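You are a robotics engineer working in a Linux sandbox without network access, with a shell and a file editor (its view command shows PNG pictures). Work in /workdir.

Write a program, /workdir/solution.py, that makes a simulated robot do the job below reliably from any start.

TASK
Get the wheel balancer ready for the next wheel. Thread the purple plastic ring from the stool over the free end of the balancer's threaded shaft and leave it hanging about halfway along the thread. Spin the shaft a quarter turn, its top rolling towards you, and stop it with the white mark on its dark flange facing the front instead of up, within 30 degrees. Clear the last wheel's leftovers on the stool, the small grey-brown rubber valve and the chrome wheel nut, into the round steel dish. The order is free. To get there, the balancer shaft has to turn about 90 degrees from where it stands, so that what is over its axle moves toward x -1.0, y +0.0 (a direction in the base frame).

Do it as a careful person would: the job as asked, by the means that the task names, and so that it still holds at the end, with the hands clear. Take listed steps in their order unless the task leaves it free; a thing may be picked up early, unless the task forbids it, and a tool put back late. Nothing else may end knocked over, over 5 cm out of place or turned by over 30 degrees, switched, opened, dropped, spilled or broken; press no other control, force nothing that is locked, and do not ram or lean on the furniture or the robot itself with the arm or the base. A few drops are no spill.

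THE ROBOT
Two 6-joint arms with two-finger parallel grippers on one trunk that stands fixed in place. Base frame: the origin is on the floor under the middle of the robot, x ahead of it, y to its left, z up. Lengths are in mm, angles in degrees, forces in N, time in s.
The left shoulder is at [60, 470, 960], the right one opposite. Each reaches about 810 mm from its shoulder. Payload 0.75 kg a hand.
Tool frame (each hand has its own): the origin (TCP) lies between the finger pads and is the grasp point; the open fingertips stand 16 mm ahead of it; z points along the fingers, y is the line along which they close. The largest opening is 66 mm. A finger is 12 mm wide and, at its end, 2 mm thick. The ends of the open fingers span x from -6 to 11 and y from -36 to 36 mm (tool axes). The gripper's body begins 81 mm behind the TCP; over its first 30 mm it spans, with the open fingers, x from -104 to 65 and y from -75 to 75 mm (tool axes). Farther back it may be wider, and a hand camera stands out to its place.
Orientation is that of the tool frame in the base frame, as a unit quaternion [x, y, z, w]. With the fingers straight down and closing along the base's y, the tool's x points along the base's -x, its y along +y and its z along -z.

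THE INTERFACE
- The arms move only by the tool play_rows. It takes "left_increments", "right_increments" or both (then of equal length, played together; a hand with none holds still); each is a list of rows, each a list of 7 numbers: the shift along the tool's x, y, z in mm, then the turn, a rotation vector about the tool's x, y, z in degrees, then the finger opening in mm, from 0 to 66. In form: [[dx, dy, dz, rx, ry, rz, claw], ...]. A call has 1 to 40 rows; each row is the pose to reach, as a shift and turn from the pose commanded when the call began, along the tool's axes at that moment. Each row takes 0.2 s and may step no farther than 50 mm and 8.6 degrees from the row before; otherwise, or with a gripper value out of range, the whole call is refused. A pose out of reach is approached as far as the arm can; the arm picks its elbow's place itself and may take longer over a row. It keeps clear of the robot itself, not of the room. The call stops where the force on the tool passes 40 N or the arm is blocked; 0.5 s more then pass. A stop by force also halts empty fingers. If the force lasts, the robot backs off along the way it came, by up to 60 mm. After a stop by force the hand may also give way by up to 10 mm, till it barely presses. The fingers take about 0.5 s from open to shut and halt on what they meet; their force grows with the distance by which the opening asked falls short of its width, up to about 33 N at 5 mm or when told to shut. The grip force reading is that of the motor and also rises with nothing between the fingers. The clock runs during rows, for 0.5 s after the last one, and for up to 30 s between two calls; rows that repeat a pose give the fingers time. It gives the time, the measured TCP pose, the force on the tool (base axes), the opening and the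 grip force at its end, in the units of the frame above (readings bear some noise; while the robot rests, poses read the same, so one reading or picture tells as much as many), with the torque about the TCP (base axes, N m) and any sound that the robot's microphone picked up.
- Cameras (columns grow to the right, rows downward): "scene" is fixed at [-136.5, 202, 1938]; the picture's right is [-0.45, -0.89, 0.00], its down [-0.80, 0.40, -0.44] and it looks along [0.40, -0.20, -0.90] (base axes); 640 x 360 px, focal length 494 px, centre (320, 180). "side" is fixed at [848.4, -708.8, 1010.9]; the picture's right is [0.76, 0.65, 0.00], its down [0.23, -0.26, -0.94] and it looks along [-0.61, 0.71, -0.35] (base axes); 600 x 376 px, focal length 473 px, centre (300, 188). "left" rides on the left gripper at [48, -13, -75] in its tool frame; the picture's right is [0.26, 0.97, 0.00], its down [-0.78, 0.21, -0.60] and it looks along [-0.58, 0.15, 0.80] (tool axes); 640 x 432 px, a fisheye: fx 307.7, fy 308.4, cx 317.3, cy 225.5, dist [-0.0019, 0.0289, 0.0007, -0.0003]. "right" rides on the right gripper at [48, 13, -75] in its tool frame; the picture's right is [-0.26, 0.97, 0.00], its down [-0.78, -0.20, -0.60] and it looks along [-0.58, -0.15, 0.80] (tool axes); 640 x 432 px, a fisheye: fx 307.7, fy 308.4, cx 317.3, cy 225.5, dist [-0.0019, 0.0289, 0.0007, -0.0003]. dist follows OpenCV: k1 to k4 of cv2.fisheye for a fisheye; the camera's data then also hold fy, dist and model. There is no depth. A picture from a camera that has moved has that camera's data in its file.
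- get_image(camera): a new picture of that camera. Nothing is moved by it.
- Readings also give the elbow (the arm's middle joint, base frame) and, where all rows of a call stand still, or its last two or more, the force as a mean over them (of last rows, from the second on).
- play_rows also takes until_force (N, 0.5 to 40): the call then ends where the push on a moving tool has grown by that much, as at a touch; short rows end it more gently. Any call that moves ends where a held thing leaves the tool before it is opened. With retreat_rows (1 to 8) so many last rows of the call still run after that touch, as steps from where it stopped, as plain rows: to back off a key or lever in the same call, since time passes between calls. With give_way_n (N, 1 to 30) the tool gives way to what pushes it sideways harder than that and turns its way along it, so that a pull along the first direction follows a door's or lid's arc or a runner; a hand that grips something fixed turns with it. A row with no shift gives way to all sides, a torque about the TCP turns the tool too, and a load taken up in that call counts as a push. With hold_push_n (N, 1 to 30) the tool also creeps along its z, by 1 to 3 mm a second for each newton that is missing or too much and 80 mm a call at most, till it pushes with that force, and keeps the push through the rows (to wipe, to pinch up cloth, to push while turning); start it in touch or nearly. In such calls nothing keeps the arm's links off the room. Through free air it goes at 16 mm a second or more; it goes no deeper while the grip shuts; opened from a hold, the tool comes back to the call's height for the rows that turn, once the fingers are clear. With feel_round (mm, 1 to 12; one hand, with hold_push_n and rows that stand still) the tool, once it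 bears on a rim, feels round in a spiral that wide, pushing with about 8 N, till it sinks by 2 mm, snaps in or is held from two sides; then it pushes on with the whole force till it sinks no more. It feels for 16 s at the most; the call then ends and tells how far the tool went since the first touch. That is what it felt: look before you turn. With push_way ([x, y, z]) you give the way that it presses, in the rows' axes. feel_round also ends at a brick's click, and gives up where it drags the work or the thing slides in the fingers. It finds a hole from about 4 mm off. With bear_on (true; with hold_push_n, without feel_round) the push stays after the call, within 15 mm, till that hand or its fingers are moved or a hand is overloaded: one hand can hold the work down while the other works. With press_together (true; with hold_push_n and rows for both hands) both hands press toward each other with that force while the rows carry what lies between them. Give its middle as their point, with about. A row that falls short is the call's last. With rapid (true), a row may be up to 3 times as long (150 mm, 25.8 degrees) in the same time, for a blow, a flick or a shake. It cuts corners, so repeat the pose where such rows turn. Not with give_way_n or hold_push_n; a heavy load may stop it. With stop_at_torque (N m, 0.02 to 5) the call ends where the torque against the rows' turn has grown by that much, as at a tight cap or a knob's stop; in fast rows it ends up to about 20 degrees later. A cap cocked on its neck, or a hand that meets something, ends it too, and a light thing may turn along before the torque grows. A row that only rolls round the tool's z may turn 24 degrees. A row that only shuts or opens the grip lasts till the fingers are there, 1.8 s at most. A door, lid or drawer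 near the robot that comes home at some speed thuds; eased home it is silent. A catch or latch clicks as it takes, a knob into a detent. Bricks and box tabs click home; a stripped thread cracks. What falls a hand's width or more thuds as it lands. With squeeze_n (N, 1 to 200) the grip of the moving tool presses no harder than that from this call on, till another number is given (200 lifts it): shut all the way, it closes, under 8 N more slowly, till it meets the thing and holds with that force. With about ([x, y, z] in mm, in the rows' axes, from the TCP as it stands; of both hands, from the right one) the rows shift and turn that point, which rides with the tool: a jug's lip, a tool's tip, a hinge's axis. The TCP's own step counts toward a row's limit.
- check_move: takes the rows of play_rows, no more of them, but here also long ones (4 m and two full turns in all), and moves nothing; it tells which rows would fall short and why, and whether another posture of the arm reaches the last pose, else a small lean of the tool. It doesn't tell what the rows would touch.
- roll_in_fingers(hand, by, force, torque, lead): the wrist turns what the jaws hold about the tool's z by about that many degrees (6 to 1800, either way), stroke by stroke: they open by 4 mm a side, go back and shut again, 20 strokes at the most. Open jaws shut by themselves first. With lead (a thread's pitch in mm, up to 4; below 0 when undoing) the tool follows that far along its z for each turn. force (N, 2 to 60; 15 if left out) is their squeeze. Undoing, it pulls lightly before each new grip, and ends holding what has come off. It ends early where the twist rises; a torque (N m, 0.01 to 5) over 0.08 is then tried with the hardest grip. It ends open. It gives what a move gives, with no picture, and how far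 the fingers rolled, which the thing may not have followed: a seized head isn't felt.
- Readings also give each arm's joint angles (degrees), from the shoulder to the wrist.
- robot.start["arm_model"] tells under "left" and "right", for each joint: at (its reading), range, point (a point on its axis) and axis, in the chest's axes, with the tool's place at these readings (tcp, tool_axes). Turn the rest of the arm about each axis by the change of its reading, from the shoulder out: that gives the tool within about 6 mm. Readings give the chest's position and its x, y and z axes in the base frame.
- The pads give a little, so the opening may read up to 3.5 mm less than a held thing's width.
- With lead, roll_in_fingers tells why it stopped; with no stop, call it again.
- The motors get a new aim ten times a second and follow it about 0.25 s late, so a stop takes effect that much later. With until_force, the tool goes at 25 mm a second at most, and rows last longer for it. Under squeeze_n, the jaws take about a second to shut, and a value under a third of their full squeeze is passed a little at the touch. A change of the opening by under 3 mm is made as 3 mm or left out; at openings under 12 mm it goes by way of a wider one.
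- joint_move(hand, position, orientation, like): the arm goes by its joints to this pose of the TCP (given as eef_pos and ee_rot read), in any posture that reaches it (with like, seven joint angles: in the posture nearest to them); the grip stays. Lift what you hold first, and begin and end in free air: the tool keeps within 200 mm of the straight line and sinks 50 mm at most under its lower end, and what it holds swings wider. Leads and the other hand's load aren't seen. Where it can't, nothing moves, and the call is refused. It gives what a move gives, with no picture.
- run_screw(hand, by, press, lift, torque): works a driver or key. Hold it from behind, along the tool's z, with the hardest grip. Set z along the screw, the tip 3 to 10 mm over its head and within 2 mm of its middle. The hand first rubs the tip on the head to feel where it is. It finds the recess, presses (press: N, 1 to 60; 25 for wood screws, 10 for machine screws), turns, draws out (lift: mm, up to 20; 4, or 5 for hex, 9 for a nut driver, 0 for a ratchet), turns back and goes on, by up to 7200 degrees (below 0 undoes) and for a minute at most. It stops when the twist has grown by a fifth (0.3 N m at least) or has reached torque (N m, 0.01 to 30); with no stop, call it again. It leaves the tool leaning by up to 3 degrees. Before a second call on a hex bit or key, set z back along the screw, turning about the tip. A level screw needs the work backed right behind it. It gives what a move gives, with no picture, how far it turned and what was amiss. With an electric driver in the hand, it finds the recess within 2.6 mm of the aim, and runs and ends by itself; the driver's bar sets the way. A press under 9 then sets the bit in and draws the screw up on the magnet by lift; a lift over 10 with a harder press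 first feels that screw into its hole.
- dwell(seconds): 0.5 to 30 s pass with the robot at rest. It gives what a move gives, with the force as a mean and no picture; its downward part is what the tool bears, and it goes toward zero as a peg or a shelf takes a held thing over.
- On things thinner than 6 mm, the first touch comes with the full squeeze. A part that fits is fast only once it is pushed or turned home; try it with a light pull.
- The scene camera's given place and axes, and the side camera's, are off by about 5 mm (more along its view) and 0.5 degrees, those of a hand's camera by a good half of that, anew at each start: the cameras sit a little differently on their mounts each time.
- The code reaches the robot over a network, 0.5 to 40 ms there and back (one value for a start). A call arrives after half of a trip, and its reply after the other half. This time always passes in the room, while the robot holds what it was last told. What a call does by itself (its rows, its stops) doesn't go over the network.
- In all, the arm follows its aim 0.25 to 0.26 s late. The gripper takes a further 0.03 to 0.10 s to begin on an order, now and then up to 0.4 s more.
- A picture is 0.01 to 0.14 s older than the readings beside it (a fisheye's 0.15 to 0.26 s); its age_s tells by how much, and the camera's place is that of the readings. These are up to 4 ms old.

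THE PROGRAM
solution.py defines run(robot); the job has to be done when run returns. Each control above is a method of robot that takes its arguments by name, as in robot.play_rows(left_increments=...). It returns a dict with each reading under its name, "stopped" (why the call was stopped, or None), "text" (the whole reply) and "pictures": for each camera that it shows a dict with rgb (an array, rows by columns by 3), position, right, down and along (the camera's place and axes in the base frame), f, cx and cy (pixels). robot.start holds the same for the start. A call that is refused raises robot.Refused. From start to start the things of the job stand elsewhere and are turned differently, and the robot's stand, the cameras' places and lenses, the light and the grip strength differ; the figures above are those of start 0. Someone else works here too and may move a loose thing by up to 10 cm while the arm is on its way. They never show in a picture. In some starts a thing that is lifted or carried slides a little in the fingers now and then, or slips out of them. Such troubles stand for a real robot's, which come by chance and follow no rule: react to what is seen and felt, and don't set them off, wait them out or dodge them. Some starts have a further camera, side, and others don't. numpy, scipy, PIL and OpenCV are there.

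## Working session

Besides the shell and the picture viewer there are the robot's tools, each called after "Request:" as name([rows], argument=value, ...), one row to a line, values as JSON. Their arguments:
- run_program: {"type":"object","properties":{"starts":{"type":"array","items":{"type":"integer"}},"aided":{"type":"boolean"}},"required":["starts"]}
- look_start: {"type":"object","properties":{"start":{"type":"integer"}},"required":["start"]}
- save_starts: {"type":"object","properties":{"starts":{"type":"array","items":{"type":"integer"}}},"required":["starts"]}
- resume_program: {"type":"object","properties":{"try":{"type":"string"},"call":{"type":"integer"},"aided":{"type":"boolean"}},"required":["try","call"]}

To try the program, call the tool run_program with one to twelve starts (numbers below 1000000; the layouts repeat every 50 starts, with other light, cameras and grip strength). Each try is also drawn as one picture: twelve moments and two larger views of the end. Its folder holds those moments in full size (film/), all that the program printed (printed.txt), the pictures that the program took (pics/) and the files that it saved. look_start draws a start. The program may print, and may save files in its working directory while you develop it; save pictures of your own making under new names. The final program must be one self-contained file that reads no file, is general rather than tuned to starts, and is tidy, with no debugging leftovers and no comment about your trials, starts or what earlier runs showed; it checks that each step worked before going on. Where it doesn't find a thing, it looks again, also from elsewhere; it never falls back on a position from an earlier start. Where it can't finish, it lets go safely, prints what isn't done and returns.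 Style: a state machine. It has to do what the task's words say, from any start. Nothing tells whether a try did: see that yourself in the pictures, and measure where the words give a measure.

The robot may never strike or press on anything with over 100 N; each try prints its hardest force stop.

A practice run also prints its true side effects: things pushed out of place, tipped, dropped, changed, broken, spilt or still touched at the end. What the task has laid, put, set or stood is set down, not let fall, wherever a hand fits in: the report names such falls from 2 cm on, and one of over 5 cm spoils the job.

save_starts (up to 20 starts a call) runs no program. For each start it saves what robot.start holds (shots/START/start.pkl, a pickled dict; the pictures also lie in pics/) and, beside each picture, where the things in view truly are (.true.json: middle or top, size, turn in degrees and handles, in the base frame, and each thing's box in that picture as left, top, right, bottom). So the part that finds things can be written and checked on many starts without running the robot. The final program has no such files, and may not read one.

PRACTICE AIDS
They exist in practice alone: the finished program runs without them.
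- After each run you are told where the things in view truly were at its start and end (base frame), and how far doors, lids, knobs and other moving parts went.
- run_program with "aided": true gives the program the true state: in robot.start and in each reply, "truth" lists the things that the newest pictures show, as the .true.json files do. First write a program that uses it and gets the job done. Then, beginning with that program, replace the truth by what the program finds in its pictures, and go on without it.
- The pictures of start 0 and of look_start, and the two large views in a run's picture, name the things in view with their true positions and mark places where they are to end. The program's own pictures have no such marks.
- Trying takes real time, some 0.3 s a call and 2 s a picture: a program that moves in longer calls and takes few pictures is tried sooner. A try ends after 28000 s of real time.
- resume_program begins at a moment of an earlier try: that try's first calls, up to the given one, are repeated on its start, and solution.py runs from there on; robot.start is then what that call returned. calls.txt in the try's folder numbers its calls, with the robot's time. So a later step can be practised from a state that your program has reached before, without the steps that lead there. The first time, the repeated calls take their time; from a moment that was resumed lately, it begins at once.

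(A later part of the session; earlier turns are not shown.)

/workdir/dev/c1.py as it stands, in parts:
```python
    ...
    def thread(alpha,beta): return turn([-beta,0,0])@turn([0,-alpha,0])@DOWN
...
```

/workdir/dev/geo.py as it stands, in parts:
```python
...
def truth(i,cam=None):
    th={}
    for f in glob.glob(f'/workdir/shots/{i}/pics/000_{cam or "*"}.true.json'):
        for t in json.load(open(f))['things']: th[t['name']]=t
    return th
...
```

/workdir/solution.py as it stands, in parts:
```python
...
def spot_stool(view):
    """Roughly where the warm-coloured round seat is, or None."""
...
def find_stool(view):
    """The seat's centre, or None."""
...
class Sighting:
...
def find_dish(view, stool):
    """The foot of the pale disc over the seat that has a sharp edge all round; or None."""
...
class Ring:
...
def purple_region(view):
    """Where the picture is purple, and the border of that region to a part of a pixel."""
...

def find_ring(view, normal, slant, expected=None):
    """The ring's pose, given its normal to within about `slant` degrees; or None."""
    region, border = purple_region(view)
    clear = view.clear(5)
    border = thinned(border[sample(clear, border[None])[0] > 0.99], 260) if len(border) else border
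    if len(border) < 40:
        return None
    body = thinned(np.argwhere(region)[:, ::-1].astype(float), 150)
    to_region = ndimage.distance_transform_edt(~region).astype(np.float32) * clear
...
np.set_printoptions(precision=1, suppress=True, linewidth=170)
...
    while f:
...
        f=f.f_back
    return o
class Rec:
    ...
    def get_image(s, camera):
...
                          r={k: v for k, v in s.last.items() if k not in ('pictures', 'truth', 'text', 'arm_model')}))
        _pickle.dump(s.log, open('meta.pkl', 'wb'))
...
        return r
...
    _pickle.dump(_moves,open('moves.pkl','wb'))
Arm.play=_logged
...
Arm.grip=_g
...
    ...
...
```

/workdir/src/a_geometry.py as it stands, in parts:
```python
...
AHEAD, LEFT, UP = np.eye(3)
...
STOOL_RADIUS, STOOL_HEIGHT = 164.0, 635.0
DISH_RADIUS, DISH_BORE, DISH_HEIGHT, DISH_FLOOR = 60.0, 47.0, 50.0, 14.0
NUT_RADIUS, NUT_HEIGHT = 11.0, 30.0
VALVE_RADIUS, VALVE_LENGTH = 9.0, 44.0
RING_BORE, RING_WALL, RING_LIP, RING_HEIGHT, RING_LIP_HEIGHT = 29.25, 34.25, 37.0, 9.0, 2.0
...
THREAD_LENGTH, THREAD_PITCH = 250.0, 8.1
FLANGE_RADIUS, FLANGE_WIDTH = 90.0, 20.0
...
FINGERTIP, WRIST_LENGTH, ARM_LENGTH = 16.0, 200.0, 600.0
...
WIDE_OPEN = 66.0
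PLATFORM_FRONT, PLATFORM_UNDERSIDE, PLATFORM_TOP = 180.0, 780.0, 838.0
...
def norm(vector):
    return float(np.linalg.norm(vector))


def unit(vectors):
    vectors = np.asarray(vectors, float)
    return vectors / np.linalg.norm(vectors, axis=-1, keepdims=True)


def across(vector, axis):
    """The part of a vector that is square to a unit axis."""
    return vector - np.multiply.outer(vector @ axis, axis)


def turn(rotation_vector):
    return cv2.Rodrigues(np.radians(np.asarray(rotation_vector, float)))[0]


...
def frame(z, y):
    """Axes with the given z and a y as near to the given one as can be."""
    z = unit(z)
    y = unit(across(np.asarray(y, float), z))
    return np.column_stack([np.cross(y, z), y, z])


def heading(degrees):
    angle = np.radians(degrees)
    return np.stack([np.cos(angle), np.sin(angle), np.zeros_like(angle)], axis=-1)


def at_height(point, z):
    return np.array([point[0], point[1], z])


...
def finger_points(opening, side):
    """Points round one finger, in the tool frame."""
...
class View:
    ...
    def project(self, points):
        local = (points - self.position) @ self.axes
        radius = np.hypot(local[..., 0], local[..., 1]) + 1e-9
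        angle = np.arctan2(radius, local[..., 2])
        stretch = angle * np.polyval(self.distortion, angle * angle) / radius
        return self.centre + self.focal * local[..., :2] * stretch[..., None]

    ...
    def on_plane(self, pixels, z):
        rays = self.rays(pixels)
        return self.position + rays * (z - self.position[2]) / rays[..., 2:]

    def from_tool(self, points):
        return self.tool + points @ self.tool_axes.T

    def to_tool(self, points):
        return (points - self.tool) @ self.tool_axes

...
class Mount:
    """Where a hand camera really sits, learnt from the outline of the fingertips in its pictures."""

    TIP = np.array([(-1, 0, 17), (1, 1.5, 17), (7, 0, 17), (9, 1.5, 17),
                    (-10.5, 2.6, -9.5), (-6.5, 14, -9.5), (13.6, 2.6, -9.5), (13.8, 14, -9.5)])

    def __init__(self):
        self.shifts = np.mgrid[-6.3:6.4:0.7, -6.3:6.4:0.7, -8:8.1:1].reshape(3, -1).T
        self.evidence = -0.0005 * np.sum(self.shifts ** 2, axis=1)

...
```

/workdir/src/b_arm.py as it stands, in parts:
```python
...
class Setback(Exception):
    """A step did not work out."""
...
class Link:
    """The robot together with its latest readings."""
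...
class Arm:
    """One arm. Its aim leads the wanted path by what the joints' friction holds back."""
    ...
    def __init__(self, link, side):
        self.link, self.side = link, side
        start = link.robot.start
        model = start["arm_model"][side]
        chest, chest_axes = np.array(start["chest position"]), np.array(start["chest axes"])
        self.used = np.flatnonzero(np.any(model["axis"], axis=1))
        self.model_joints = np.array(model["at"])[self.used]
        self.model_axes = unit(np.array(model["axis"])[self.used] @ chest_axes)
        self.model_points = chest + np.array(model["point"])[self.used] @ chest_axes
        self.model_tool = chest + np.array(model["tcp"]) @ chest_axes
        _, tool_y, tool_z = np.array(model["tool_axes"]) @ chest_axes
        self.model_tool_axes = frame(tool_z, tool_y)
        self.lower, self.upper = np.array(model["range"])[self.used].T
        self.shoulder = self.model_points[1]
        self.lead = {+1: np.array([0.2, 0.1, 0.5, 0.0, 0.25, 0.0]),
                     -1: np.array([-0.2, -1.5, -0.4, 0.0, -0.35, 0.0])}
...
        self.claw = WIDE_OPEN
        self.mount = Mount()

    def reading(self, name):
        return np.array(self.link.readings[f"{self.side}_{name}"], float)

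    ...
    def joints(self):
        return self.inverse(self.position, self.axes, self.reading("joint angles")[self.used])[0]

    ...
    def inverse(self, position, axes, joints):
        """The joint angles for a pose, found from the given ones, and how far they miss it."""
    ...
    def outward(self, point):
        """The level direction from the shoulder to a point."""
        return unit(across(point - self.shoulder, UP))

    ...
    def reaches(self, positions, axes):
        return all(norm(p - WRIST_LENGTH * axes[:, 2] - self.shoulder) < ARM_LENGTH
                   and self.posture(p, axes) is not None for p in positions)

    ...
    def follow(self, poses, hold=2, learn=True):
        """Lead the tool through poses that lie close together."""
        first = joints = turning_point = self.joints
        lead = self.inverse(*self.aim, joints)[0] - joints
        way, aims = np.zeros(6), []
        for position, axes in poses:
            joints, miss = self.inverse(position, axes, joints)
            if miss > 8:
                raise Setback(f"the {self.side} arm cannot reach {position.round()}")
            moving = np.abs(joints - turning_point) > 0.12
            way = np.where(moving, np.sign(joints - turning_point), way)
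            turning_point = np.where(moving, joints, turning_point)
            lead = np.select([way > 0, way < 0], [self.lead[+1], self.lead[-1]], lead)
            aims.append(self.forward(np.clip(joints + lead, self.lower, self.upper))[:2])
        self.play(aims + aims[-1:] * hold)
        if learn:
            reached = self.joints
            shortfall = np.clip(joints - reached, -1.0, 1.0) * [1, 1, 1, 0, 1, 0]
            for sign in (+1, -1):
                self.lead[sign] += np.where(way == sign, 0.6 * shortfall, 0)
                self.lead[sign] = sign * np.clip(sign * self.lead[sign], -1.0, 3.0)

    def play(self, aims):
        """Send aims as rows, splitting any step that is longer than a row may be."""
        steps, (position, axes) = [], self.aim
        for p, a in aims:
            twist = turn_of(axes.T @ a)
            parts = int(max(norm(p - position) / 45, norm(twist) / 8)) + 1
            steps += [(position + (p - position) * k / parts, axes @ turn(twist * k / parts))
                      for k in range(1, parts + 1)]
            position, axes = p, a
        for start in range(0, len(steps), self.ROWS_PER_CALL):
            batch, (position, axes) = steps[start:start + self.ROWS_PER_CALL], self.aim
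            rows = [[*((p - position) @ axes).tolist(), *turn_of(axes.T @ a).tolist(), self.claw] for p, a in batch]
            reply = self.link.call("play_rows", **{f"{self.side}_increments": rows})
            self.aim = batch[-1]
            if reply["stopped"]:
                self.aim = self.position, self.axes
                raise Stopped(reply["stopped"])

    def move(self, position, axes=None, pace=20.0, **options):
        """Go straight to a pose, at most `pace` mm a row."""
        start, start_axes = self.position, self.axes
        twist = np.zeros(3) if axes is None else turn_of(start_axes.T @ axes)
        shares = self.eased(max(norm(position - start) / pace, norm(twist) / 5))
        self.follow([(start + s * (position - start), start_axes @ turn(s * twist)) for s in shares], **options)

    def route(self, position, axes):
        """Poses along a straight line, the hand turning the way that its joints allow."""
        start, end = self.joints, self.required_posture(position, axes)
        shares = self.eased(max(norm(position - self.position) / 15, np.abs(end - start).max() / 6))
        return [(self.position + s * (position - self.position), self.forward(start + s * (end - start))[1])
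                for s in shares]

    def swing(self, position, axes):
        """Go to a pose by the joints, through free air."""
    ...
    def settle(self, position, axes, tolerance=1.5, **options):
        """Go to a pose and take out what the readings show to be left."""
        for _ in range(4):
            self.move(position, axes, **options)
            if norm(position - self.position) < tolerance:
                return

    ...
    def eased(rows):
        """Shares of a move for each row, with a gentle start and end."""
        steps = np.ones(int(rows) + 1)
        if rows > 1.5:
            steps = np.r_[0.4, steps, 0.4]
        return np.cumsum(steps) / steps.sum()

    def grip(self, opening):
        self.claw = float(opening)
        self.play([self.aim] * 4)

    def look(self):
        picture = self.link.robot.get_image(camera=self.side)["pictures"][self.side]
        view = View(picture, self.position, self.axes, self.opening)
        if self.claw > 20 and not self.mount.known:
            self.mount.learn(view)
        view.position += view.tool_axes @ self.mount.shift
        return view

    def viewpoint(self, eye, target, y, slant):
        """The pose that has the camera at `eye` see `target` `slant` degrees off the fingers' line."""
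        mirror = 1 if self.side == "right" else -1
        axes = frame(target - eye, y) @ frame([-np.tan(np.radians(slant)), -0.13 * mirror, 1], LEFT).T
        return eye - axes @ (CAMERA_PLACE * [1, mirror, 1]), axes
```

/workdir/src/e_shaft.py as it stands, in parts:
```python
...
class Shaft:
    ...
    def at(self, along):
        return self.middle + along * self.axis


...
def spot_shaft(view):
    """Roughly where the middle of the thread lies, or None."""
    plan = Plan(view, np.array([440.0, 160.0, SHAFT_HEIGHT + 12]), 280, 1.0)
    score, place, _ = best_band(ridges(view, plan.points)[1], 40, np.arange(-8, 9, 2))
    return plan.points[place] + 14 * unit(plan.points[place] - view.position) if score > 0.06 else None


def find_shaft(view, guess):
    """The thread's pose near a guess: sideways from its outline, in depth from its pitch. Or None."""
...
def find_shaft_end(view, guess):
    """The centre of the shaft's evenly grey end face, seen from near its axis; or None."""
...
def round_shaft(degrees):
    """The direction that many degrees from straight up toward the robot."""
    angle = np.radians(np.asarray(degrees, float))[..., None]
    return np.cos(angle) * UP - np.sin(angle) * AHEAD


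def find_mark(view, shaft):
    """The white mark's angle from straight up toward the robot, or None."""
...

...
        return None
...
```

View /workdir/m.png

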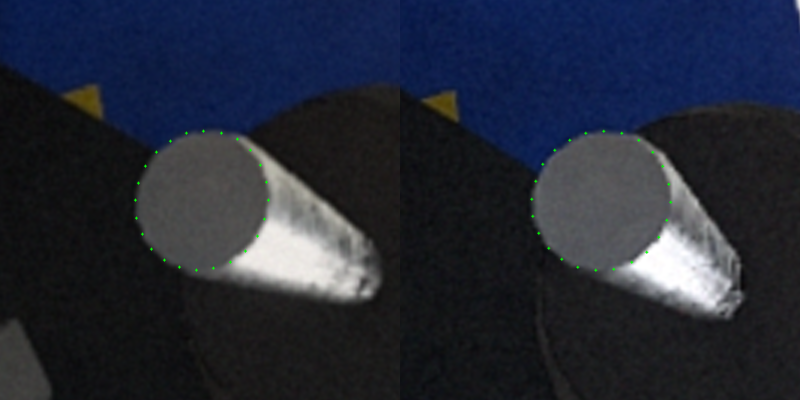

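```bash
cd /workdir && sed -i "/print('end'/d" src/e_shaft.py && sed -i 's/SHAFT_RADIUS, SHAFT_END_RADIUS, SHAFT_HEIGHT = 18.0, 18.0, 700.0/SHAFT_RADIUS, SHAFT_END_RADIUS, SHAFT_HEIGHT = 18.0, 17.6, 700.0/' src/a_geometry.py && cat > src/f_plan.py <<'E'
# ---------------------------------------------------------------- planning

DOWN = frame(-UP, LEFT)  # Fingers straight down, the camera on the robot's side.
PAD = np.array([2.0, 0.0, 0.0])  # The middle of the pads, in the tool frame.
RING_IN_PINCH = np.array([2.0, 29.0, 13.0])  # The ring's centre when it is held by its wall.
RING_IN_GRIP = np.array([2.0, 0.0, 37.0])  # The ring's centre when it is held by its faces.


@dataclass(frozen=True)
class Kind:
    """A loose thing's bulk, as upright cylinders along its axis, and how it is gripped."""
    name: str
    radius: float
    height: float
    spread: tuple
    opening: float
    tip_height: float  # Of the fingertips over the seat.
    least_width: float = 0.0

    def feet(self, sighting):
        axis = AHEAD if sighting.axis is None else sighting.axis
        return sighting.centre + np.multiply.outer(self.spread, axis)

    def outline(self, sighting):
        rims = self.feet(sighting)[:, None] + self.radius * heading(np.arange(0, 360, 45.0))
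        return np.vstack([*rims, *(rims + self.height * UP)])


RING = Kind("ring", RING_LIP, RING_HEIGHT, (0,), 26.0, 2.5)
NUT = Kind("wheel nut", NUT_RADIUS, NUT_HEIGHT, (0,), 44.0, 7.0, 12.0)
VALVE = Kind("valve", VALVE_RADIUS, 2 * VALVE_RADIUS, (-13, 0, 13), 34.0, 3.0, 3.0)


def hand_points(opening):
    """Points on the fingers, and points on the gripper's body and the wrist, in the tool frame."""
    fingers = np.vstack([finger_points(opening, side).reshape(-1, 3) for side in (-1, 1)])
    body = list(itertools.product(np.linspace(-104, 65, 6), np.linspace(-75, 75, 6), (-81, -111)))
    wrist = [45 * heading(np.arange(0, 360, 60.0)) + [0, 0, z] for z in (-160, -200, -240)]
    return fingers, np.vstack([body, *wrist])


def corner_gaps(first, second):
    """The distance to a solid corner, from the distances to the planes of its two faces."""
    return np.hypot(np.maximum(first, 0), np.maximum(second, 0)) + np.minimum(np.maximum(first, second), 0)


def cylinder_gaps(points, foot, radius, height, bore=-np.inf):
    offsets = points - foot
    distance = np.hypot(offsets[..., 0], offsets[..., 1])
    return corner_gaps(np.maximum(bore - distance, distance - radius), offsets[..., 2] - height)


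def leaning(yaws, leans):
    """Tool axes for fingers that close along one of the yaws, upright or leaning to any side."""
    tilts = [np.eye(3)] + [turn(lean * heading(way)) for lean in leans for way in np.arange(0, 360, 45.0)]
    return np.array([frame(-UP, heading(yaw)) @ tilt for yaw in yaws for tilt in tilts])


def angle_between(axes, other):
    cosine = (np.einsum("...ij,ij->...", axes, other) - 1) / 2
    return np.degrees(np.arccos(np.clip(cosine, -1, 1)))


def placed(points, positions, axes):
    """Points of the tool frame in the base frame, for each of some poses."""
    return positions[:, None] + points @ axes.transpose(0, 2, 1)


@dataclass
class Room:
    """Where things were last seen."""
    shaft: Shaft = None
    stool: np.ndarray = None  # The centre of the seat's top.
    dish: np.ndarray = None
    on_seat: dict = field(default_factory=dict)
    in_dish: dict = field(default_factory=dict)

    def shift(self, offset, dish_only=False):
        """Move the dish with its contents, or the stool with all that is on it."""
        self.dish = self.dish + offset
        for sighting in [*self.in_dish.values(), *([] if dish_only else self.on_seat.values())]:
            sighting.centre = sighting.centre + offset
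        if not dish_only:
            self.stool = self.stool + offset

    def on_bare_seat(self, points):
        from_stool, from_dish = (np.linalg.norm((points - p)[..., :2], axis=-1) for p in (self.stool, self.dish))
        return (from_stool < STOOL_RADIUS + 10) & (from_dish > DISH_RADIUS)

    def gaps(self, points, but=None):
        """How far points are from the robot's platform, the shaft and what stands on the seat."""
        x, y, z = np.moveaxis(points, -1, 0)
        gaps = [corner_gaps(x - PLATFORM_FRONT - 10, np.maximum(PLATFORM_UNDERSIDE - z, z - PLATFORM_TOP) - 10),
                cylinder_gaps(points, self.dish, DISH_RADIUS + 1, DISH_HEIGHT, DISH_BORE)]
        if self.shaft is not None:
            end = self.shaft.at(-THREAD_LENGTH / 2)
            gaps.append(corner_gaps(np.hypot(x - end[0], z - end[2]) - SHAFT_RADIUS, end[1] - y) - 15)
        for kind, sighting in [*self.on_seat.items(), *self.in_dish.items()]:
            if kind is not but:
                gaps += [cylinder_gaps(points, foot, kind.radius, kind.height) for foot in kind.feet(sighting)]
        return np.min(gaps, axis=0)

    def hand_gaps(self, positions, axes, opening, but=None):
        """The room that the hand has in each of some poses; its body counts as a little larger."""
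        fingers, body = (placed(points, positions, axes) for points in hand_points(opening))
        body_gaps = np.minimum(self.gaps(body), body[..., 2] - self.stool[2]) - 8
        return np.minimum(self.gaps(fingers, but).min(axis=1), body_gaps.min(axis=1))


def best_pose(arm, positions, axes, merits, lifts):
    """The pose with most merit that the arm reaches, along with the given offsets from it."""
    for k in np.argsort(-merits):
        if np.isfinite(merits[k]) and arm.reaches(positions[k] + lifts[k], axes[k]):
            return positions[k], axes[k]
    raise Setback(f"the {arm.side} hand finds no pose with room for it")


def plan_grasp(room, arm, kind, present=None):
    """A pose for gripping a thing on the seat; the present axes are kept if they will do."""
    sighting = room.on_seat[kind]
    if sighting.axis is None:
        yaws = np.arange(0, 360, 15.0)
    else:
        yaws = np.degrees(np.arctan2(sighting.axis[1], sighting.axis[0])) + np.array([-90, 90, -78, 78, -102, 102])
    axes = leaning(yaws, (7, 14, 21, 28))
    if present is not None:
        axes = np.concatenate([axes, [present]])
    y, z = axes[:, :, 1], axes[:, :, 2]
    positions = sighting.centre + min(kind.height / 2, 12) * UP - axes @ PAD
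    if kind is RING:
        positions -= (RING_BORE + RING_WALL) / 2 * unit(across(y, UP))
    lowest = placed(hand_points(kind.opening)[0], positions, axes)[..., 2].min(axis=1)
    positions += z * ((sighting.centre[2] + kind.tip_height - lowest) / z[:, 2])[:, None]
    gaps = np.min([room.hand_gaps(positions - back * z, axes, kind.opening, kind) for back in (0, 35, 80)], axis=0)
    merits = np.where(gaps > -3, 2 * np.minimum(gaps, 6) + np.minimum(gaps, 16), -np.inf)
    merits -= 0.25 * np.degrees(np.arccos(np.minimum(-z[:, 2], 1))) + 25 * np.abs(y[:, 2])
    if sighting.axis is not None:
        merits -= 60 * (y @ sighting.axis) ** 2
    if present is None:
        merits -= 0.01 * angle_between(axes, frame(-UP, np.cross(UP, arm.outward(sighting.centre))))
    else:
        merits -= 0.08 * np.minimum(angle_between(axes, present), 60)
    return best_pose(arm, positions, axes, merits, np.stack([0 * z, -80 * z, 0 * z + 75 * UP], axis=1))


def plan_set_down(room, arm, load, opening, present=None):
    """A pose that has the load, given as points of the tool frame, just over a free part of the dish's floor."""
    if present is None:
        tilts = [turn(lean * np.cross(arm.outward(room.dish), UP)) for lean in (0, -10, 10, 20, 30)]
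        options = [tilt @ turn(yaw * UP) @ arm.axes for tilt in tilts for yaw in np.arange(0, 360, 20.0)]
    else:
        options = [present]
    slots = [radius * heading(way) for radius in ((14, 20, 26) if room.in_dish else (17,))
             for way in np.arange(0, 360, 30.0)]
    axes, slots = (np.array(column) for column in zip(*itertools.product(options, slots)))
    positions = room.dish + slots - axes @ load.mean(axis=0)
    hanging = placed(np.vstack([load, hand_points(opening)[0]]), positions, axes)
    positions[:, 2] += room.dish[2] + DISH_FLOOR + 2 - hanging[..., 2].min(axis=1)
    gaps = np.min([room.hand_gaps(positions + lift * UP, axes, opening) for lift in (0, 55)]
                  + [room.gaps(placed(load, positions, axes)).min(axis=1)], axis=0)
    tilt = np.degrees(np.arccos(np.clip(axes[:, 2] @ arm.axes[2], -1, 1)))
    merits = np.where(gaps > -6, 2 * np.minimum(gaps, 4) + np.minimum(gaps, 12), -np.inf)
    merits -= 0.3 * tilt + 0.04 * angle_between(axes, arm.axes)
    if present is not None:
        merits -= 0.1 * np.linalg.norm(positions - arm.position, axis=1)
    return best_pose(arm, positions, axes, merits, np.tile([0 * UP, 75 * UP], (len(axes), 1, 1)))


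def plan_hand_over(room, left, right, ring):
    """Over the seat: the right hand's pose for offering the ring, given in its tool frame, and the left's for taking it."""
    held = frame(-ring.normal, LEFT)
    for height, aside, ahead, slope in itertools.product((135, 165, 200), (70, 100, 130), (0, 35, 70), (40, 30, 50)):
        centre = room.stool + [ahead, aside, height]
        giving, taking = turn(slope * AHEAD) @ DOWN @ held.T, turn((slope - 90) * AHEAD) @ DOWN
        poses = (centre - giving @ ring.centre, giving), (centre - taking @ RING_IN_GRIP, taking)
        if all(room.hand_gaps(np.array([p, p - 70 * a[:, 2]]), np.array([a, a]), 50).min() > 20
               and arm.reaches([p + 12 * a[:, 2], p - 70 * a[:, 2]], a) for arm, (p, a) in zip((right, left), poses)):
            return poses
    raise Setback("the hands find no place to meet")


def plan_threading(arm, shaft):
    """Axes that have the ring as square to the shaft as the arm can reach all along the way."""
    end = shaft.at(-THREAD_LENGTH / 2)
    way = [end + [20, -60, 0], end + [20, -60, 110], shaft.middle, shaft.at(-60)]
    for askew, slope in itertools.product((0, 5, 10, 15), (35, 42, 28)):
        axes = turn(-askew * AHEAD) @ turn(-slope * LEFT) @ DOWN
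        positions = np.array(way) - axes @ RING_IN_GRIP
        clear = (positions - WRIST_LENGTH * axes[:, 2])[:, 0].min() > PLATFORM_FRONT + 35
        if clear and arm.reaches(positions, axes):
            return axes
    raise Setback("the shaft's end is out of reach")


E
cat > src/g_job.py <<'E'
# ---------------------------------------------------------------- the job

class State(enum.Enum):
    CHOOSE = "choose"
    LOCATE_SHAFT = "locate_shaft"
    GAUGE_SHAFT = "gauge_shaft"
    TURN_SHAFT = "turn_shaft"
    SURVEY_STOOL = "survey_stool"
    PICK = "pick"
    HAND_OVER = "hand_over"
    THREAD_RING = "thread_ring"
    SET_DOWN = "set_down"
    RECOVER = "recover"
    FINISH = "finish"
    DONE = "done"


MARK = "mark"
GOALS = {MARK: "the white mark is not turned to the front",
         RING: "the ring does not hang halfway along the thread",
         VALVE: "the valve is not in the dish",
         NUT: "the wheel nut is not in the dish"}
ATTEMPTS = 5
MARK_GOAL, MARK_TOLERANCE = 90.0, 12.0
TRAVEL_HEIGHT = STOOL_HEIGHT + 170


class Job:
    """The state machine. Each state is a method that does one step, checks it and names the next state."""

    def __init__(self, robot):
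        self.link = Link(robot)
        self.left, self.right = Arm(self.link, "left"), Arm(self.link, "right")
        self.room = Room()
        self.goal, self.attempts, self.met = None, dict.fromkeys(GOALS, 0), set()
        self.mark = None  # Degrees from straight up toward the robot; None until it is measured anew.
        self.surveyed, self.surveys = False, 0
        self.load = None  # What the right hand holds, in its tool frame.

    def run(self):
        state = State.CHOOSE
        while state is not State.DONE:
            try:
                state = getattr(self, state.value)()
            except Setback as setback:
                print(f"Setback in {state.name}: {setback}")
                state = {State.RECOVER: State.CHOOSE, State.FINISH: State.DONE}.get(state, State.RECOVER)
        for goal, shortfall in GOALS.items():
            if goal not in self.met:
                print(f"Not done: {shortfall}.")

    # ------------------------------------------------------------ steering

    def choose(self):
        self.goal = next((g for g in GOALS if g not in self.met and self.attempts[g] < ATTEMPTS), None)
        if self.goal is None:
            return State.FINISH
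        if self.goal in (MARK, RING) and self.room.shaft is None:
            return State.LOCATE_SHAFT
        if self.goal is MARK:
            return State.GAUGE_SHAFT if self.mark is None else State.TURN_SHAFT
        return State.PICK if self.surveyed else State.SURVEY_STOOL

    def recover(self):
        self.attempts[self.goal] += 1
        self.mark, self.surveyed = None, False
        for arm in (self.left, self.right):
            arm.grip(max(arm.opening, 30))
            self.rise(arm)
        self.left.swing(*self.left.home)
        return State.CHOOSE

    def finish(self):
        for arm in (self.left, self.right):
            self.rise(arm)
            arm.swing(*arm.home)
        return State.DONE

    @staticmethod
    def rise(arm):
        """Back the hand out along its fingers, then take it up to where it can swing freely."""
        if arm.position[2] < TRAVEL_HEIGHT - 15:
            arm.move(arm.position - 25 * arm.axes[:, 2], hold=0, learn=False)
            arm.move(at_height(arm.position, max(arm.position[2], TRAVEL_HEIGHT)), hold=1)

    # ------------------------------------------------------------ the shaft

    def locate_shaft(self):
        arm = self.left
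        arm.look()
        for ahead, aside in ((0, 0), (40, 70), (-20, -70)):
            arm.swing(np.array([295.0 + ahead, 165.0 + aside, 960.0]), turn(-20 * LEFT) @ DOWN)
            view = arm.look()
            rough = spot_shaft(view)
            shaft = None if rough is None else find_shaft(view, rough)
            if shaft is not None:
                break
        else:
            raise Setback("the shaft is not in sight")
        middle, axes = at_height(shaft.middle, SHAFT_HEIGHT), turn(180 * UP) @ DOWN
        arm.swing(middle + 120 * UP, axes)
        for height in (100, 60):
            arm.move(middle + height * UP, axes)
            shaft = find_shaft(arm.look(), middle)
            if shaft is None:
                raise Setback("the thread is not where it was seen")
            middle = shaft.at((middle - shaft.middle) @ shaft.axis)
        self.room.shaft = Shaft(middle, LEFT, shaft.score)
        arm.move(middle + 120 * UP, axes)
        return State.CHOOSE

    def gauge_shaft(self):
        """Read the mark's angle, and the ring's place if it hangs on the thread."""
        arm, known = self.left, self.room.shaft
        for degrees in (45, 25, 65):
            arm.swing(*arm.viewpoint(known.at(90) + 260 * round_shaft(degrees), known.at(110), LEFT, 15))
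            view = arm.look()
            shaft = find_shaft(view, known.middle)
            self.mark = None if shaft is None else find_mark(view, shaft)
            if self.mark is not None:
                break
        else:
            raise Setback("the white mark is not in sight")
        self.met -= {MARK, RING}
        if abs(self.mark - MARK_GOAL) < MARK_TOLERANCE:
            self.met.add(MARK)
        along = find_hanging_ring(view, shaft)
        if along is not None and abs(along) < 25:
            self.met.add(RING)
        return State.CHOOSE

    def turn_shaft(self):
        """Pinch the flange near its rim and draw it round along an arc over the top."""
        arm, stroke = self.left, np.clip(MARK_GOAL - self.mark, -95, 95)
        hub = self.room.shaft.at((THREAD_LENGTH + FLANGE_WIDTH) / 2) - DOWN @ PAD
        arc = (FLANGE_RADIUS - 9) * round_shaft(stroke * (arm.eased(abs(stroke) / 4) - 0.5))
        start = (FLANGE_RADIUS - 9) * round_shaft(-stroke / 2)
        arm.grip(WIDE_OPEN)
        arm.swing(hub + start + 90 * UP, DOWN)
        arm.move(hub + start + 60 * UP, DOWN)
        view = arm.look()
        shaft = find_shaft(view, self.room.shaft.middle)
        if shaft is None:
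            raise Setback("the thread is not where it was seen")
        flange = shaft.at((THREAD_LENGTH + FLANGE_WIDTH) / 2)
        hub[1] = flange[1] + (flange - arm.position) @ across(shaft.axis, LEFT)
        arm.settle(hub + start, DOWN, tolerance=3, pace=12)
        arm.grip(0)
        if abs(arm.opening - FLANGE_WIDTH) > 7:
            raise Setback("the fingers do not have the flange")
        hub[1] = arm.position[1]
        arm.follow([(hub + point, DOWN) for point in arc], learn=False)
        arm.grip(WIDE_OPEN)
        arm.move(arm.position + 90 * UP)
        self.attempts[MARK] += 1
        return State.GAUGE_SHAFT

    # ------------------------------------------------------------ the stool

    def survey_stool(self):
        """Find the seat, the dish and the loose things, from another side each time."""
        arm, room = self.right, self.room
        sides = ([-120, 0, 440], [-60, -110, 360], [-130, 70, 360], [-20, 0, 340])
        seat = spot_stool(arm.look()) if room.stool is None else room.stool
        if seat is None:
            seat = np.array([430.0, -260.0, STOOL_HEIGHT])
        self.rise(arm)
        for _ in range(len(sides) + 1):
            arm.swing(*arm.viewpoint(seat + sides[self.surveys % len(sides)], seat, LEFT, 22))
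            view = arm.look()
            found = find_stool(view)
            if found is not None and norm(found - seat) > 70:
                seat = found
                continue
            self.surveys += 1
            dish = None if found is None else find_dish(view, found)
            if dish is None:
                continue
            if room.dish is not None:
                room.shift(dish - room.dish)
            room.stool, room.dish = found, dish
            sightings = {kind: self.sight(view, kind, found, STOOL_RADIUS + 10)
                         for kind in (RING, VALVE, NUT) if kind not in self.met}
            room.on_seat = {kind: sighting for kind, sighting in sightings.items() if sighting is not None}
            if self.goal in room.on_seat:
                self.surveyed = True
                return State.CHOOSE
        raise Setback(f"the {self.goal.name} is not in sight")

    def sight(self, view, kind, centre, reach):
        """A thing on the seat within reach of a point, or None."""
        def allowed(points):
            return self.room.on_bare_seat(points) & (np.linalg.norm((points - centre)[..., :2], axis=-1) < reach)

        if kind is RING:
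            ring = find_ring(view, UP, 6, centre + RING_HEIGHT / 2 * UP)
            if ring is None or abs(ring.centre[2] - centre[2]) > 0.15 * norm(ring.centre - view.position):
                return None
            sighting = Sighting(ring.centre - RING_HEIGHT / 2 * UP, ring.quality)
            if norm(ring.centre - view.position) > 200:
                sighting.centre = view.on_plane(view.project(sighting.centre), centre[2])
            return sighting if allowed(sighting.centre) else None
        finder, least = (find_valve, 0.25) if kind is VALVE else (find_standing_nut, 0.35 if reach > 100 else 0.55)
        sighting = finder(view, centre, reach, allowed)
        return sighting if sighting.score > least else None

    def update_dish(self, view):
        dish = find_dish(view, self.room.stool)
        if dish is not None:
            self.room.shift(dish - self.room.dish, dish_only=True)
        return dish is not None

    def pick(self):
        """Close in on the thing, looking again at each stage; grip it, lift it and check that it came along."""
        arm, room, kind = self.right, self.room, self.goal
        far, near = 80.0, kind.height + 14 - kind.tip_height
        position, axes = plan_grasp(room, arm, kind)
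        self.rise(arm)
        arm.grip(kind.opening)
        arm.swing(at_height(position - far * axes[:, 2], TRAVEL_HEIGHT), axes)
        stand_off = far
        for _ in range(8):
            arm.follow(arm.route(position - stand_off * axes[:, 2], axes))
            view, expected = arm.look(), room.on_seat[kind].centre
            sighting = self.sight(view, kind, expected, 75)
            if sighting is None:
                raise Setback(f"the {kind.name} is no longer where it was seen")
            moved = sighting.centre - expected
            room.shift(moved if norm(moved) < 35 else moved * UP)
            room.on_seat[kind] = sighting
            if stand_off == far:
                self.update_dish(view)
            present, (position, axes) = axes, plan_grasp(room, arm, kind, axes)
            aside, twist = norm(across(position - arm.position, axes[:, 2])), angle_between(axes, present)
            if stand_off == near and aside < 5 and twist < 8:
                break
            if stand_off == near and (aside > 20 or twist > 25):
                arm.move(arm.position - (far - near) * present[:, 2])
            stand_off = near if aside < 20 and twist < 25 else far
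        else:
            raise Setback(f"the hand does not get over the {kind.name}")
        arm.settle(position, axes, tolerance=2.5, pace=6)
        arm.grip(0)
        outline = kind.outline(room.on_seat.pop(kind))
        self.load = (outline - position) @ axes
        arm.move(at_height(arm.position, position[2] + DISH_HEIGHT + 16), pace=12)
        if kind is RING:
            self.load = self.ring_in_pinch()
            return State.HAND_OVER
        self.check_load()
        return State.SET_DOWN

    def check_load(self):
        if self.right.opening < self.goal.least_width:
            raise Setback(f"the {self.goal.name} is not between the fingers")

    def set_down(self):
        """Carry the part low over the rim, lower it to the dish's floor and let go."""
        arm, room, kind = self.right, self.room, self.goal
        opening = arm.opening + 12
        position, axes = plan_set_down(room, arm, self.load, opening)
        for _ in range(4):
            arm.follow(arm.route(position + (DISH_HEIGHT - DISH_FLOOR + 14) * UP, axes))
            self.check_load()
            if not self.update_dish(arm.look()):
                raise Setback("the dish is no longer where it was seen")
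            position, axes = plan_set_down(room, arm, self.load, opening, axes)
            if norm(across(position - arm.position, UP)) < 6:
                break
        arm.settle(position, axes, tolerance=3, pace=8)
        self.check_load()
        arm.grip(opening)
        centre = position + axes @ self.load.mean(axis=0)
        room.in_dish[kind] = Sighting(at_height(centre, room.dish[2] + DISH_FLOOR), 1.0, unit(across(axes[:, 0], UP)))
        arm.move(arm.position + 75 * UP, pace=12)
        self.met.add(kind)
        return State.CHOOSE

    # ------------------------------------------------------------ the ring

    def ring_in_pinch(self):
        """The ring in the right hand's tool frame."""
        view = self.right.look()
        ring = find_ring(view, -view.tool_axes[:, 2], 25, view.from_tool(RING_IN_PINCH))
        if ring is None or norm(view.to_tool(ring.centre) - RING_IN_PINCH) > 22:
            raise Setback("the ring is not between the fingers")
        return Ring(view.to_tool(ring.centre), ring.normal @ view.tool_axes, ring.quality)

    def hand_over(self):
        """The left hand takes the ring by its faces, which leaves its bore free."""
        left, right = self.left, self.right
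        giving, (position, axes) = plan_hand_over(self.room, left, right, self.load)
        right.follow(right.route(*giving))
        held = self.ring_in_pinch()
        centre = right.position + right.axes @ held.centre
        left.grip(50)
        left.swing(position - 70 * axes[:, 2], axes)
        stand_off = 50.0
        for _ in range(8):
            left.move(centre - axes @ RING_IN_GRIP - stand_off * axes[:, 2], axes, pace=12)
            view = left.look()
            ring = find_ring(view, right.axes @ held.normal, 10, centre)
            if ring is None or norm(ring.centre - centre) > 35:
                raise Setback("the ring is not in the right hand")
            centre = ring.centre
            miss = view.to_tool(centre) - RING_IN_GRIP
            if stand_off == 0 and np.all(np.abs(miss) < [3, 4, 2]):
                break
            stand_off = 22.0 if stand_off > 22 else 0.0
        left.grip(0)
        if abs(left.opening - RING_HEIGHT) > 5:
            raise Setback("the left hand does not have the ring")
        right.grip(RING.opening)
        right.move(right.position - 60 * right.axes[:, 2])
        return State.THREAD_RING

    def thread_ring(self):
        """The left hand brings the ring onto the shaft while the right camera looks through it."""
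        left, right, shaft = self.left, self.right, self.room.shaft
        axes = plan_threading(left, shaft)
        end = shaft.at(-THREAD_LENGTH / 2)
        left.follow(left.route(end + [0, -50, 100] - axes @ RING_IN_GRIP, axes))
        for eye in ([-50, -220, 48], [-20, -240, 60], [-70, -200, 60]):
            right.swing(*right.viewpoint(end + eye, end, -AHEAD, 18))
            seen_end = find_shaft_end(right.look(), end)
            if seen_end is not None:
                break
        else:
            raise Setback("the shaft's end is not in sight")
        bias = -3.0 * across(axes[:, 2], LEFT)
        position, expected = end - 50 * LEFT - axes @ RING_IN_GRIP, seen_end - 50 * LEFT
        gap = 50.0
        for _ in range(8):
            left.move(position, axes, pace=12)
            ring = find_ring(right.look(), -axes[:, 1], 15, expected)
            if ring is None or left.opening < RING_HEIGHT - 5:
                raise Setback("the ring is not in the left hand")
            aside = norm(across(seen_end + bias - ring.centre, LEFT))
            if gap == 12 and aside < 2.5:
                break
            if aside < 8 or gap > 26:
                gap = 26.0 if gap > 26 else 12.0
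            expected = seen_end + bias - gap * LEFT
            position = left.position + expected - ring.centre
        else:
            raise Setback("the ring does not line up with the shaft")
        position = left.position + seen_end + bias - ring.centre
        left.move(position + 25 * LEFT, axes, pace=6)
        right.look()
        left.move(position + THREAD_LENGTH / 2 * LEFT, axes, pace=10)
        right.look()
        left.grip(36)
        left.move(left.position - 90 * axes[:, 2])
        right.swing(*right.home)
        self.attempts[RING] += 1
        return State.GAUGE_SHAFT


def run(robot):
    Job(robot).run()
E
python3 - <<'E'
p='/workdir/src/e_shaft.py'; s=open(p).read()
s=s.rstrip('\n')+'''


def find_hanging_ring(view, shaft):
    """How far from the thread's middle the ring hangs on it, or None."""
    region, _ = purple_region(view)
    rays = view.rays(np.argwhere(region)[:, ::-1].astype(float))
    offset, square = shaft.middle - view.position, across(rays, shaft.axis)
    nearest = rays * (square @ offset / np.sum(square * square, axis=1))[:, None] - offset
    along, aside = nearest @ shaft.axis, nearest @ unit(np.cross(offset, shaft.axis))
    on_thread = (np.abs(along) < THREAD_LENGTH / 2 + 10) & (np.abs(aside) < 2 * RING_LIP)
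    if min(np.sum(on_thread & (sign * aside > SHAFT_RADIUS - 4)) for sign in (-1, 1)) < 15:
        return None
    return float(np.median(along[on_thread & (np.abs(aside) > SHAFT_RADIUS)]))


'''
open(p,'w').write(s)
p='/workdir/src/b_arm.py'; s=open(p).read()
s=s.replace("self.aim = self.position, self.axes\n        self.claw","self.aim = self.home = self.position, self.axes\n        self.claw")
s=s.replace("np.array([0.2, 0.7, 0.5, 0.0, 0.25, 0.0])","np.array([0.2, 0.1, 0.5, 0.0, 0.25, 0.0])")
s=s.replace("np.clip(joints - reached, -0.6, 0.6)","np.clip(joints - reached, -1.0, 1.0)")
s=s.replace("np.clip(sign * self.lead[sign], -0.7, 3.0)","np.clip(sign * self.lead[sign], -1.0, 3.0)")
open(p,'w').write(s)
E
cat > dev/rec.py <<'E'


# ---- development recorder
import pickle as _pickle, sys as _sys, time as _time
np.set_printoptions(precision=1, suppress=True, linewidth=170)
_NAMES={'ring':'purple hub ring','wheel nut':'chrome wheel nut','valve':'perished snap-in valve'}
def _say(*a):
    open('log.txt','a').write(' '.join(str(x) for x in a)+'\n')
def _where():
    f=_sys._getframe(1); o=''
    while f:
        if f.f_code.co_name in [s.value for s in State] and isinstance(f.f_locals.get('self'),Job):
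            g=f.f_locals['self'].goal; return f"{f.f_code.co_name} {getattr(g,'name',g)} {f.f_locals.get('stand_off',f.f_locals.get('gap',''))}"
        f=f.f_back
    return o
class Rec:
    def __init__(s, robot):
        s._r = robot; s.start = robot.start; s.Refused = robot.Refused; s.log = []; s.last = robot.start; s.truth = {}; s.n=0
        s.note(robot.start)
    def note(s, r):
        for t in r.get('truth') or []: s.truth[t['name']] = t
    def get_image(s, camera):
        r = s._r.get_image(camera=camera); s.note(r); s.n+=1
        s.log.append(dict(tag=_where(), cam=camera, truth=dict(s.truth), seen=[t['name'] for t in r.get('truth') or []], mount=_job.right.mount.shift if camera=='right' else _job.left.mount.shift,
                          r={k: v for k, v in s.last.items() if k not in ('pictures', 'truth', 'text', 'arm_model')}))
        _pickle.dump(s.log, open('meta.pkl', 'wb'))
        _say(s.n,'LOOK',camera,_where(),{k[-4:]:(t['centre'],t.get('tilt')) for k,t in s.truth.items() if k in _NAMES.values() and k in s.log[-1]['seen'] and _NAMES.get(getattr(_job.goal,'name',0))==k})
        return r
    def __getattr__(s, n):
        def f(**k):
            s.n+=1; s.last = getattr(s._r, n)(**k); s.note(s.last)
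            if s.last['stopped']: _say(s.n,'STOP', s.last['t'], s.last['stopped'])
            t=[l for l in s.last['text'].split('\n') if 'sound' in l or 'hear' in l]
            if t: _say(s.n,t)
            return s.last
        return f
_play=Arm.play; _moves=[]
def _logged(s,aims,*a,**k):
    j0=s.joints; _play(s,aims,*a,**k)
    _moves.append(dict(side=s.side,j0=j0,aims=[s.inverse(*a,s.joints)[0] for a in aims[-1:]],j=s.joints,claw=s.claw,F=s.reading('wrist_force')))
    _pickle.dump(_moves,open('moves.pkl','wb'))
Arm.play=_logged
_follow=Arm.follow
def _f(s,poses,*a,**k):
    _follow(s,poses,*a,**k); _say(s.link.robot.n,' ',s.side[0],'at',s.position,'err',s.position-poses[-1][0],'F',s.reading('wrist_force').round(),'w',s.opening,'j',s.joints.round())
Arm.follow=_f
_grip=Arm.grip
def _g(s,o,*a,**k):
    _grip(s,o,*a,**k); _say(s.link.robot.n,' ',s.side[0],'grip',o,'->',s.opening,s.reading('finger_force'),'F',s.reading('wrist_force').round())
Arm.grip=_g
def _wrap(n):
    f=globals()[n]
    def g(*a,**k):
        t=_time.process_time(); r=f(*a,**k); x=''
        if n=='find_ring' and r: x=f'tool {a[0].to_tool(r.centre)} n {r.normal@a[0].tool_axes*57}'
        if n.startswith('plan_') and isinstance(r,tuple) and isinstance(r[0],np.ndarray): _say('     ',n,r[0],'y',r[1][:,1]*57,'z',r[1][:,2]*57,f'{_time.process_time()-t:.1f}s'); return r
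        _say('     ',n,str(r).replace('array','').replace('np.float64','').replace('\n','')[:230],x,f'{_time.process_time()-t:.1f}s'); return r
    globals()[n]=g
for _n in list(globals()):
    if _n.startswith(('find_','plan_')): _wrap(_n)
def run(robot):
    global _job
    _job=Job(Rec(robot))
    if 'PREPARE' in globals(): PREPARE(_job)
    _job.run(); _say('mounts',_job.left.mount.shift,_job.right.mount.shift)
E
cat > build.sh <<'E'
#!/bin/bash
# build.sh [dev [extra]]
cd /workdir
if [ -z "$1" ]; then cat src/*.py > solution.py; else cat src/*.py dev/rec.py $2 > solution.py; fi
python3 -c "import solution" && rm -rf __pycache__ && wc -l solution.py
E
chmod +x build.sh; ./build.sh dev; python3 -m pyflakes --version
```

```text
1448 solution.py
python3.13: No module named pyflakes
```

Request:
run_program(starts=[2,4], aided=true)

```text
start 2: the program ran to its end; ended at 273 s after 207 calls; force stops 0; side effects: none; picture: runs/012_start2/film.png
truly, at the start (base frame, mm): purple hub ring middle [299.0, -239.0, 640.0], turned -82.0 degrees; balancer shaft thread top [370.0, 90.0, 718.0], turned 0.0 degrees; balancer shaft middle [370.0, 234.0, 700.0], turned to 0.0 degrees (shut 0.0, open 360.0); perished snap-in valve middle [257.0, -333.0, 644.0], turned -116.0 degrees; top dish top [415.0, -231.0, 649.0], turned -92.0 degrees; chrome wheel nut middle [418.0, -325.0, 650.0], turned 94.0 degrees; steel parts dish middle [415.0, -231.0, 660.0], turned -92.0 degrees; balancer hood middle [666.0, 201.0, 844.0], turned to 72.0 degrees (shut 0.0, open 72.0)
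truly, at the end (base frame, mm): purple hub ring middle [374.0, 99.0, 686.0], turned 0.0 degrees; balancer shaft thread top [370.0, 90.0, 718.0], turned 0.0 degrees; balancer shaft middle [370.0, 234.0, 700.0], turned to -0.0 degrees (shut 0.0, open 360.0); perished snap-in valve middle [398.0, -223.0, 658.0], turned -116.0 degrees; top dish top [415.0, -231.0, 649.0], turned -92.0 degrees; chrome wheel nut middle [434.0, -221.0, 664.0], turned 83.0 degrees; steel parts dish middle [415.0, -231.0, 660.0], turned -92.0 degrees; balancer hood middle [666.0, 201.0, 844.0], turned to 72.0 degrees (shut 0.0, open 72.0)
truly, parts that move: balancer shaft turns from 0 (shut) to 360 (open) degrees: 0 at the start, 0 to 0 on the way, -0 at the end; balancer hood turns from 0 (shut) to 72 (open) degrees: 72 at the start, 72 to 72 on the way, 72 at the end; distance gauge arm slides from 0 (shut) to 190 (open) mm: -0 at the start, -0 to -0 on the way, -0 at the end
Setback in TURN_SHAFT: the thread is not where it was seen
Setback in TURN_SHAFT: the thread is not where it was seen
Setback in TURN_SHAFT: the thread is not where it was seen
Setback in TURN_SHAFT: the thread is not where it was seen
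Setback in TURN_SHAFT: the thread is not where it was seen
Setback in THREAD_RING: joint_move was refused: it found no way there; nothing moved
Setback in SURVEY_STOOL: the ring is not in sight
Setback in SURVEY_STOOL: the ring is not in sight
Setback in SURVEY_STOOL: the ring is not in sight
Setback in SURVEY_STOOL: the ring is not in sight
Not done: the white mark is not turned to the front.
Not done: the ring does not hang halfway along the thread.

start 4: the program ran to its end; ended at 217 s after 150 calls; force stops 0; side effects: none; picture: runs/012_start4/film.png
truly, at the start (base frame, mm): purple hub ring middle [318.0, -184.0, 640.0], turned -113.0 degrees; balancer shaft thread top [420.0, 140.0, 718.0], turned 0.0 degrees; balancer shaft middle [420.0, 284.0, 700.0], turned to 0.0 degrees (shut 0.0, open 360.0); perished snap-in valve middle [317.0, -273.0, 644.0], turned 55.0 degrees; top dish top [447.0, -243.0, 649.0], turned 90.0 degrees; chrome wheel nut middle [397.0, -350.0, 650.0], turned 61.0 degrees; steel parts dish middle [447.0, -243.0, 660.0], turned 90.0 degrees; workshop stool middle [400.0, -250.0, 318.0], turned -90.0 degrees
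truly, at the end (base frame, mm): purple hub ring middle [424.0, 151.0, 686.0], turned 2.0 degrees; balancer shaft thread top [420.0, 140.0, 718.0], turned 0.0 degrees; balancer shaft middle [420.0, 284.0, 700.0], turned to -0.0 degrees (shut 0.0, open 360.0); perished snap-in valve middle [467.0, -260.0, 658.0], turned 53.0 degrees; top dish top [447.0, -243.0, 649.0], turned 90.0 degrees; chrome wheel nut middle [427.0, -249.0, 664.0], turned 83.0 degrees; steel parts dish middle [447.0, -243.0, 660.0], turned 90.0 degrees; workshop stool middle [400.0, -250.0, 318.0], turned -90.0 degrees
truly, parts that move: balancer shaft turns from 0 (shut) to 360 (open) degrees: 0 at the start, 0 to 0 on the way, -0 at the end; balancer hood turns from 0 (shut) to 72 (open) degrees: 72 at the start, 72 to 72 on the way, 72 at the end; distance gauge arm slides from 0 (shut) to 190 (open) mm: -0 at the start, -0 to -0 on the way, -0 at the end
Setback in TURN_SHAFT: the thread is not where it was seen
Setback in TURN_SHAFT: the thread is not where it was seen
Setback in TURN_SHAFT: the thread is not where it was seen
Setback in TURN_SHAFT: the thread is not where it was seen
Setback in TURN_SHAFT: the thread is not where it was seen
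Not done: the white mark is not turned to the front.
```

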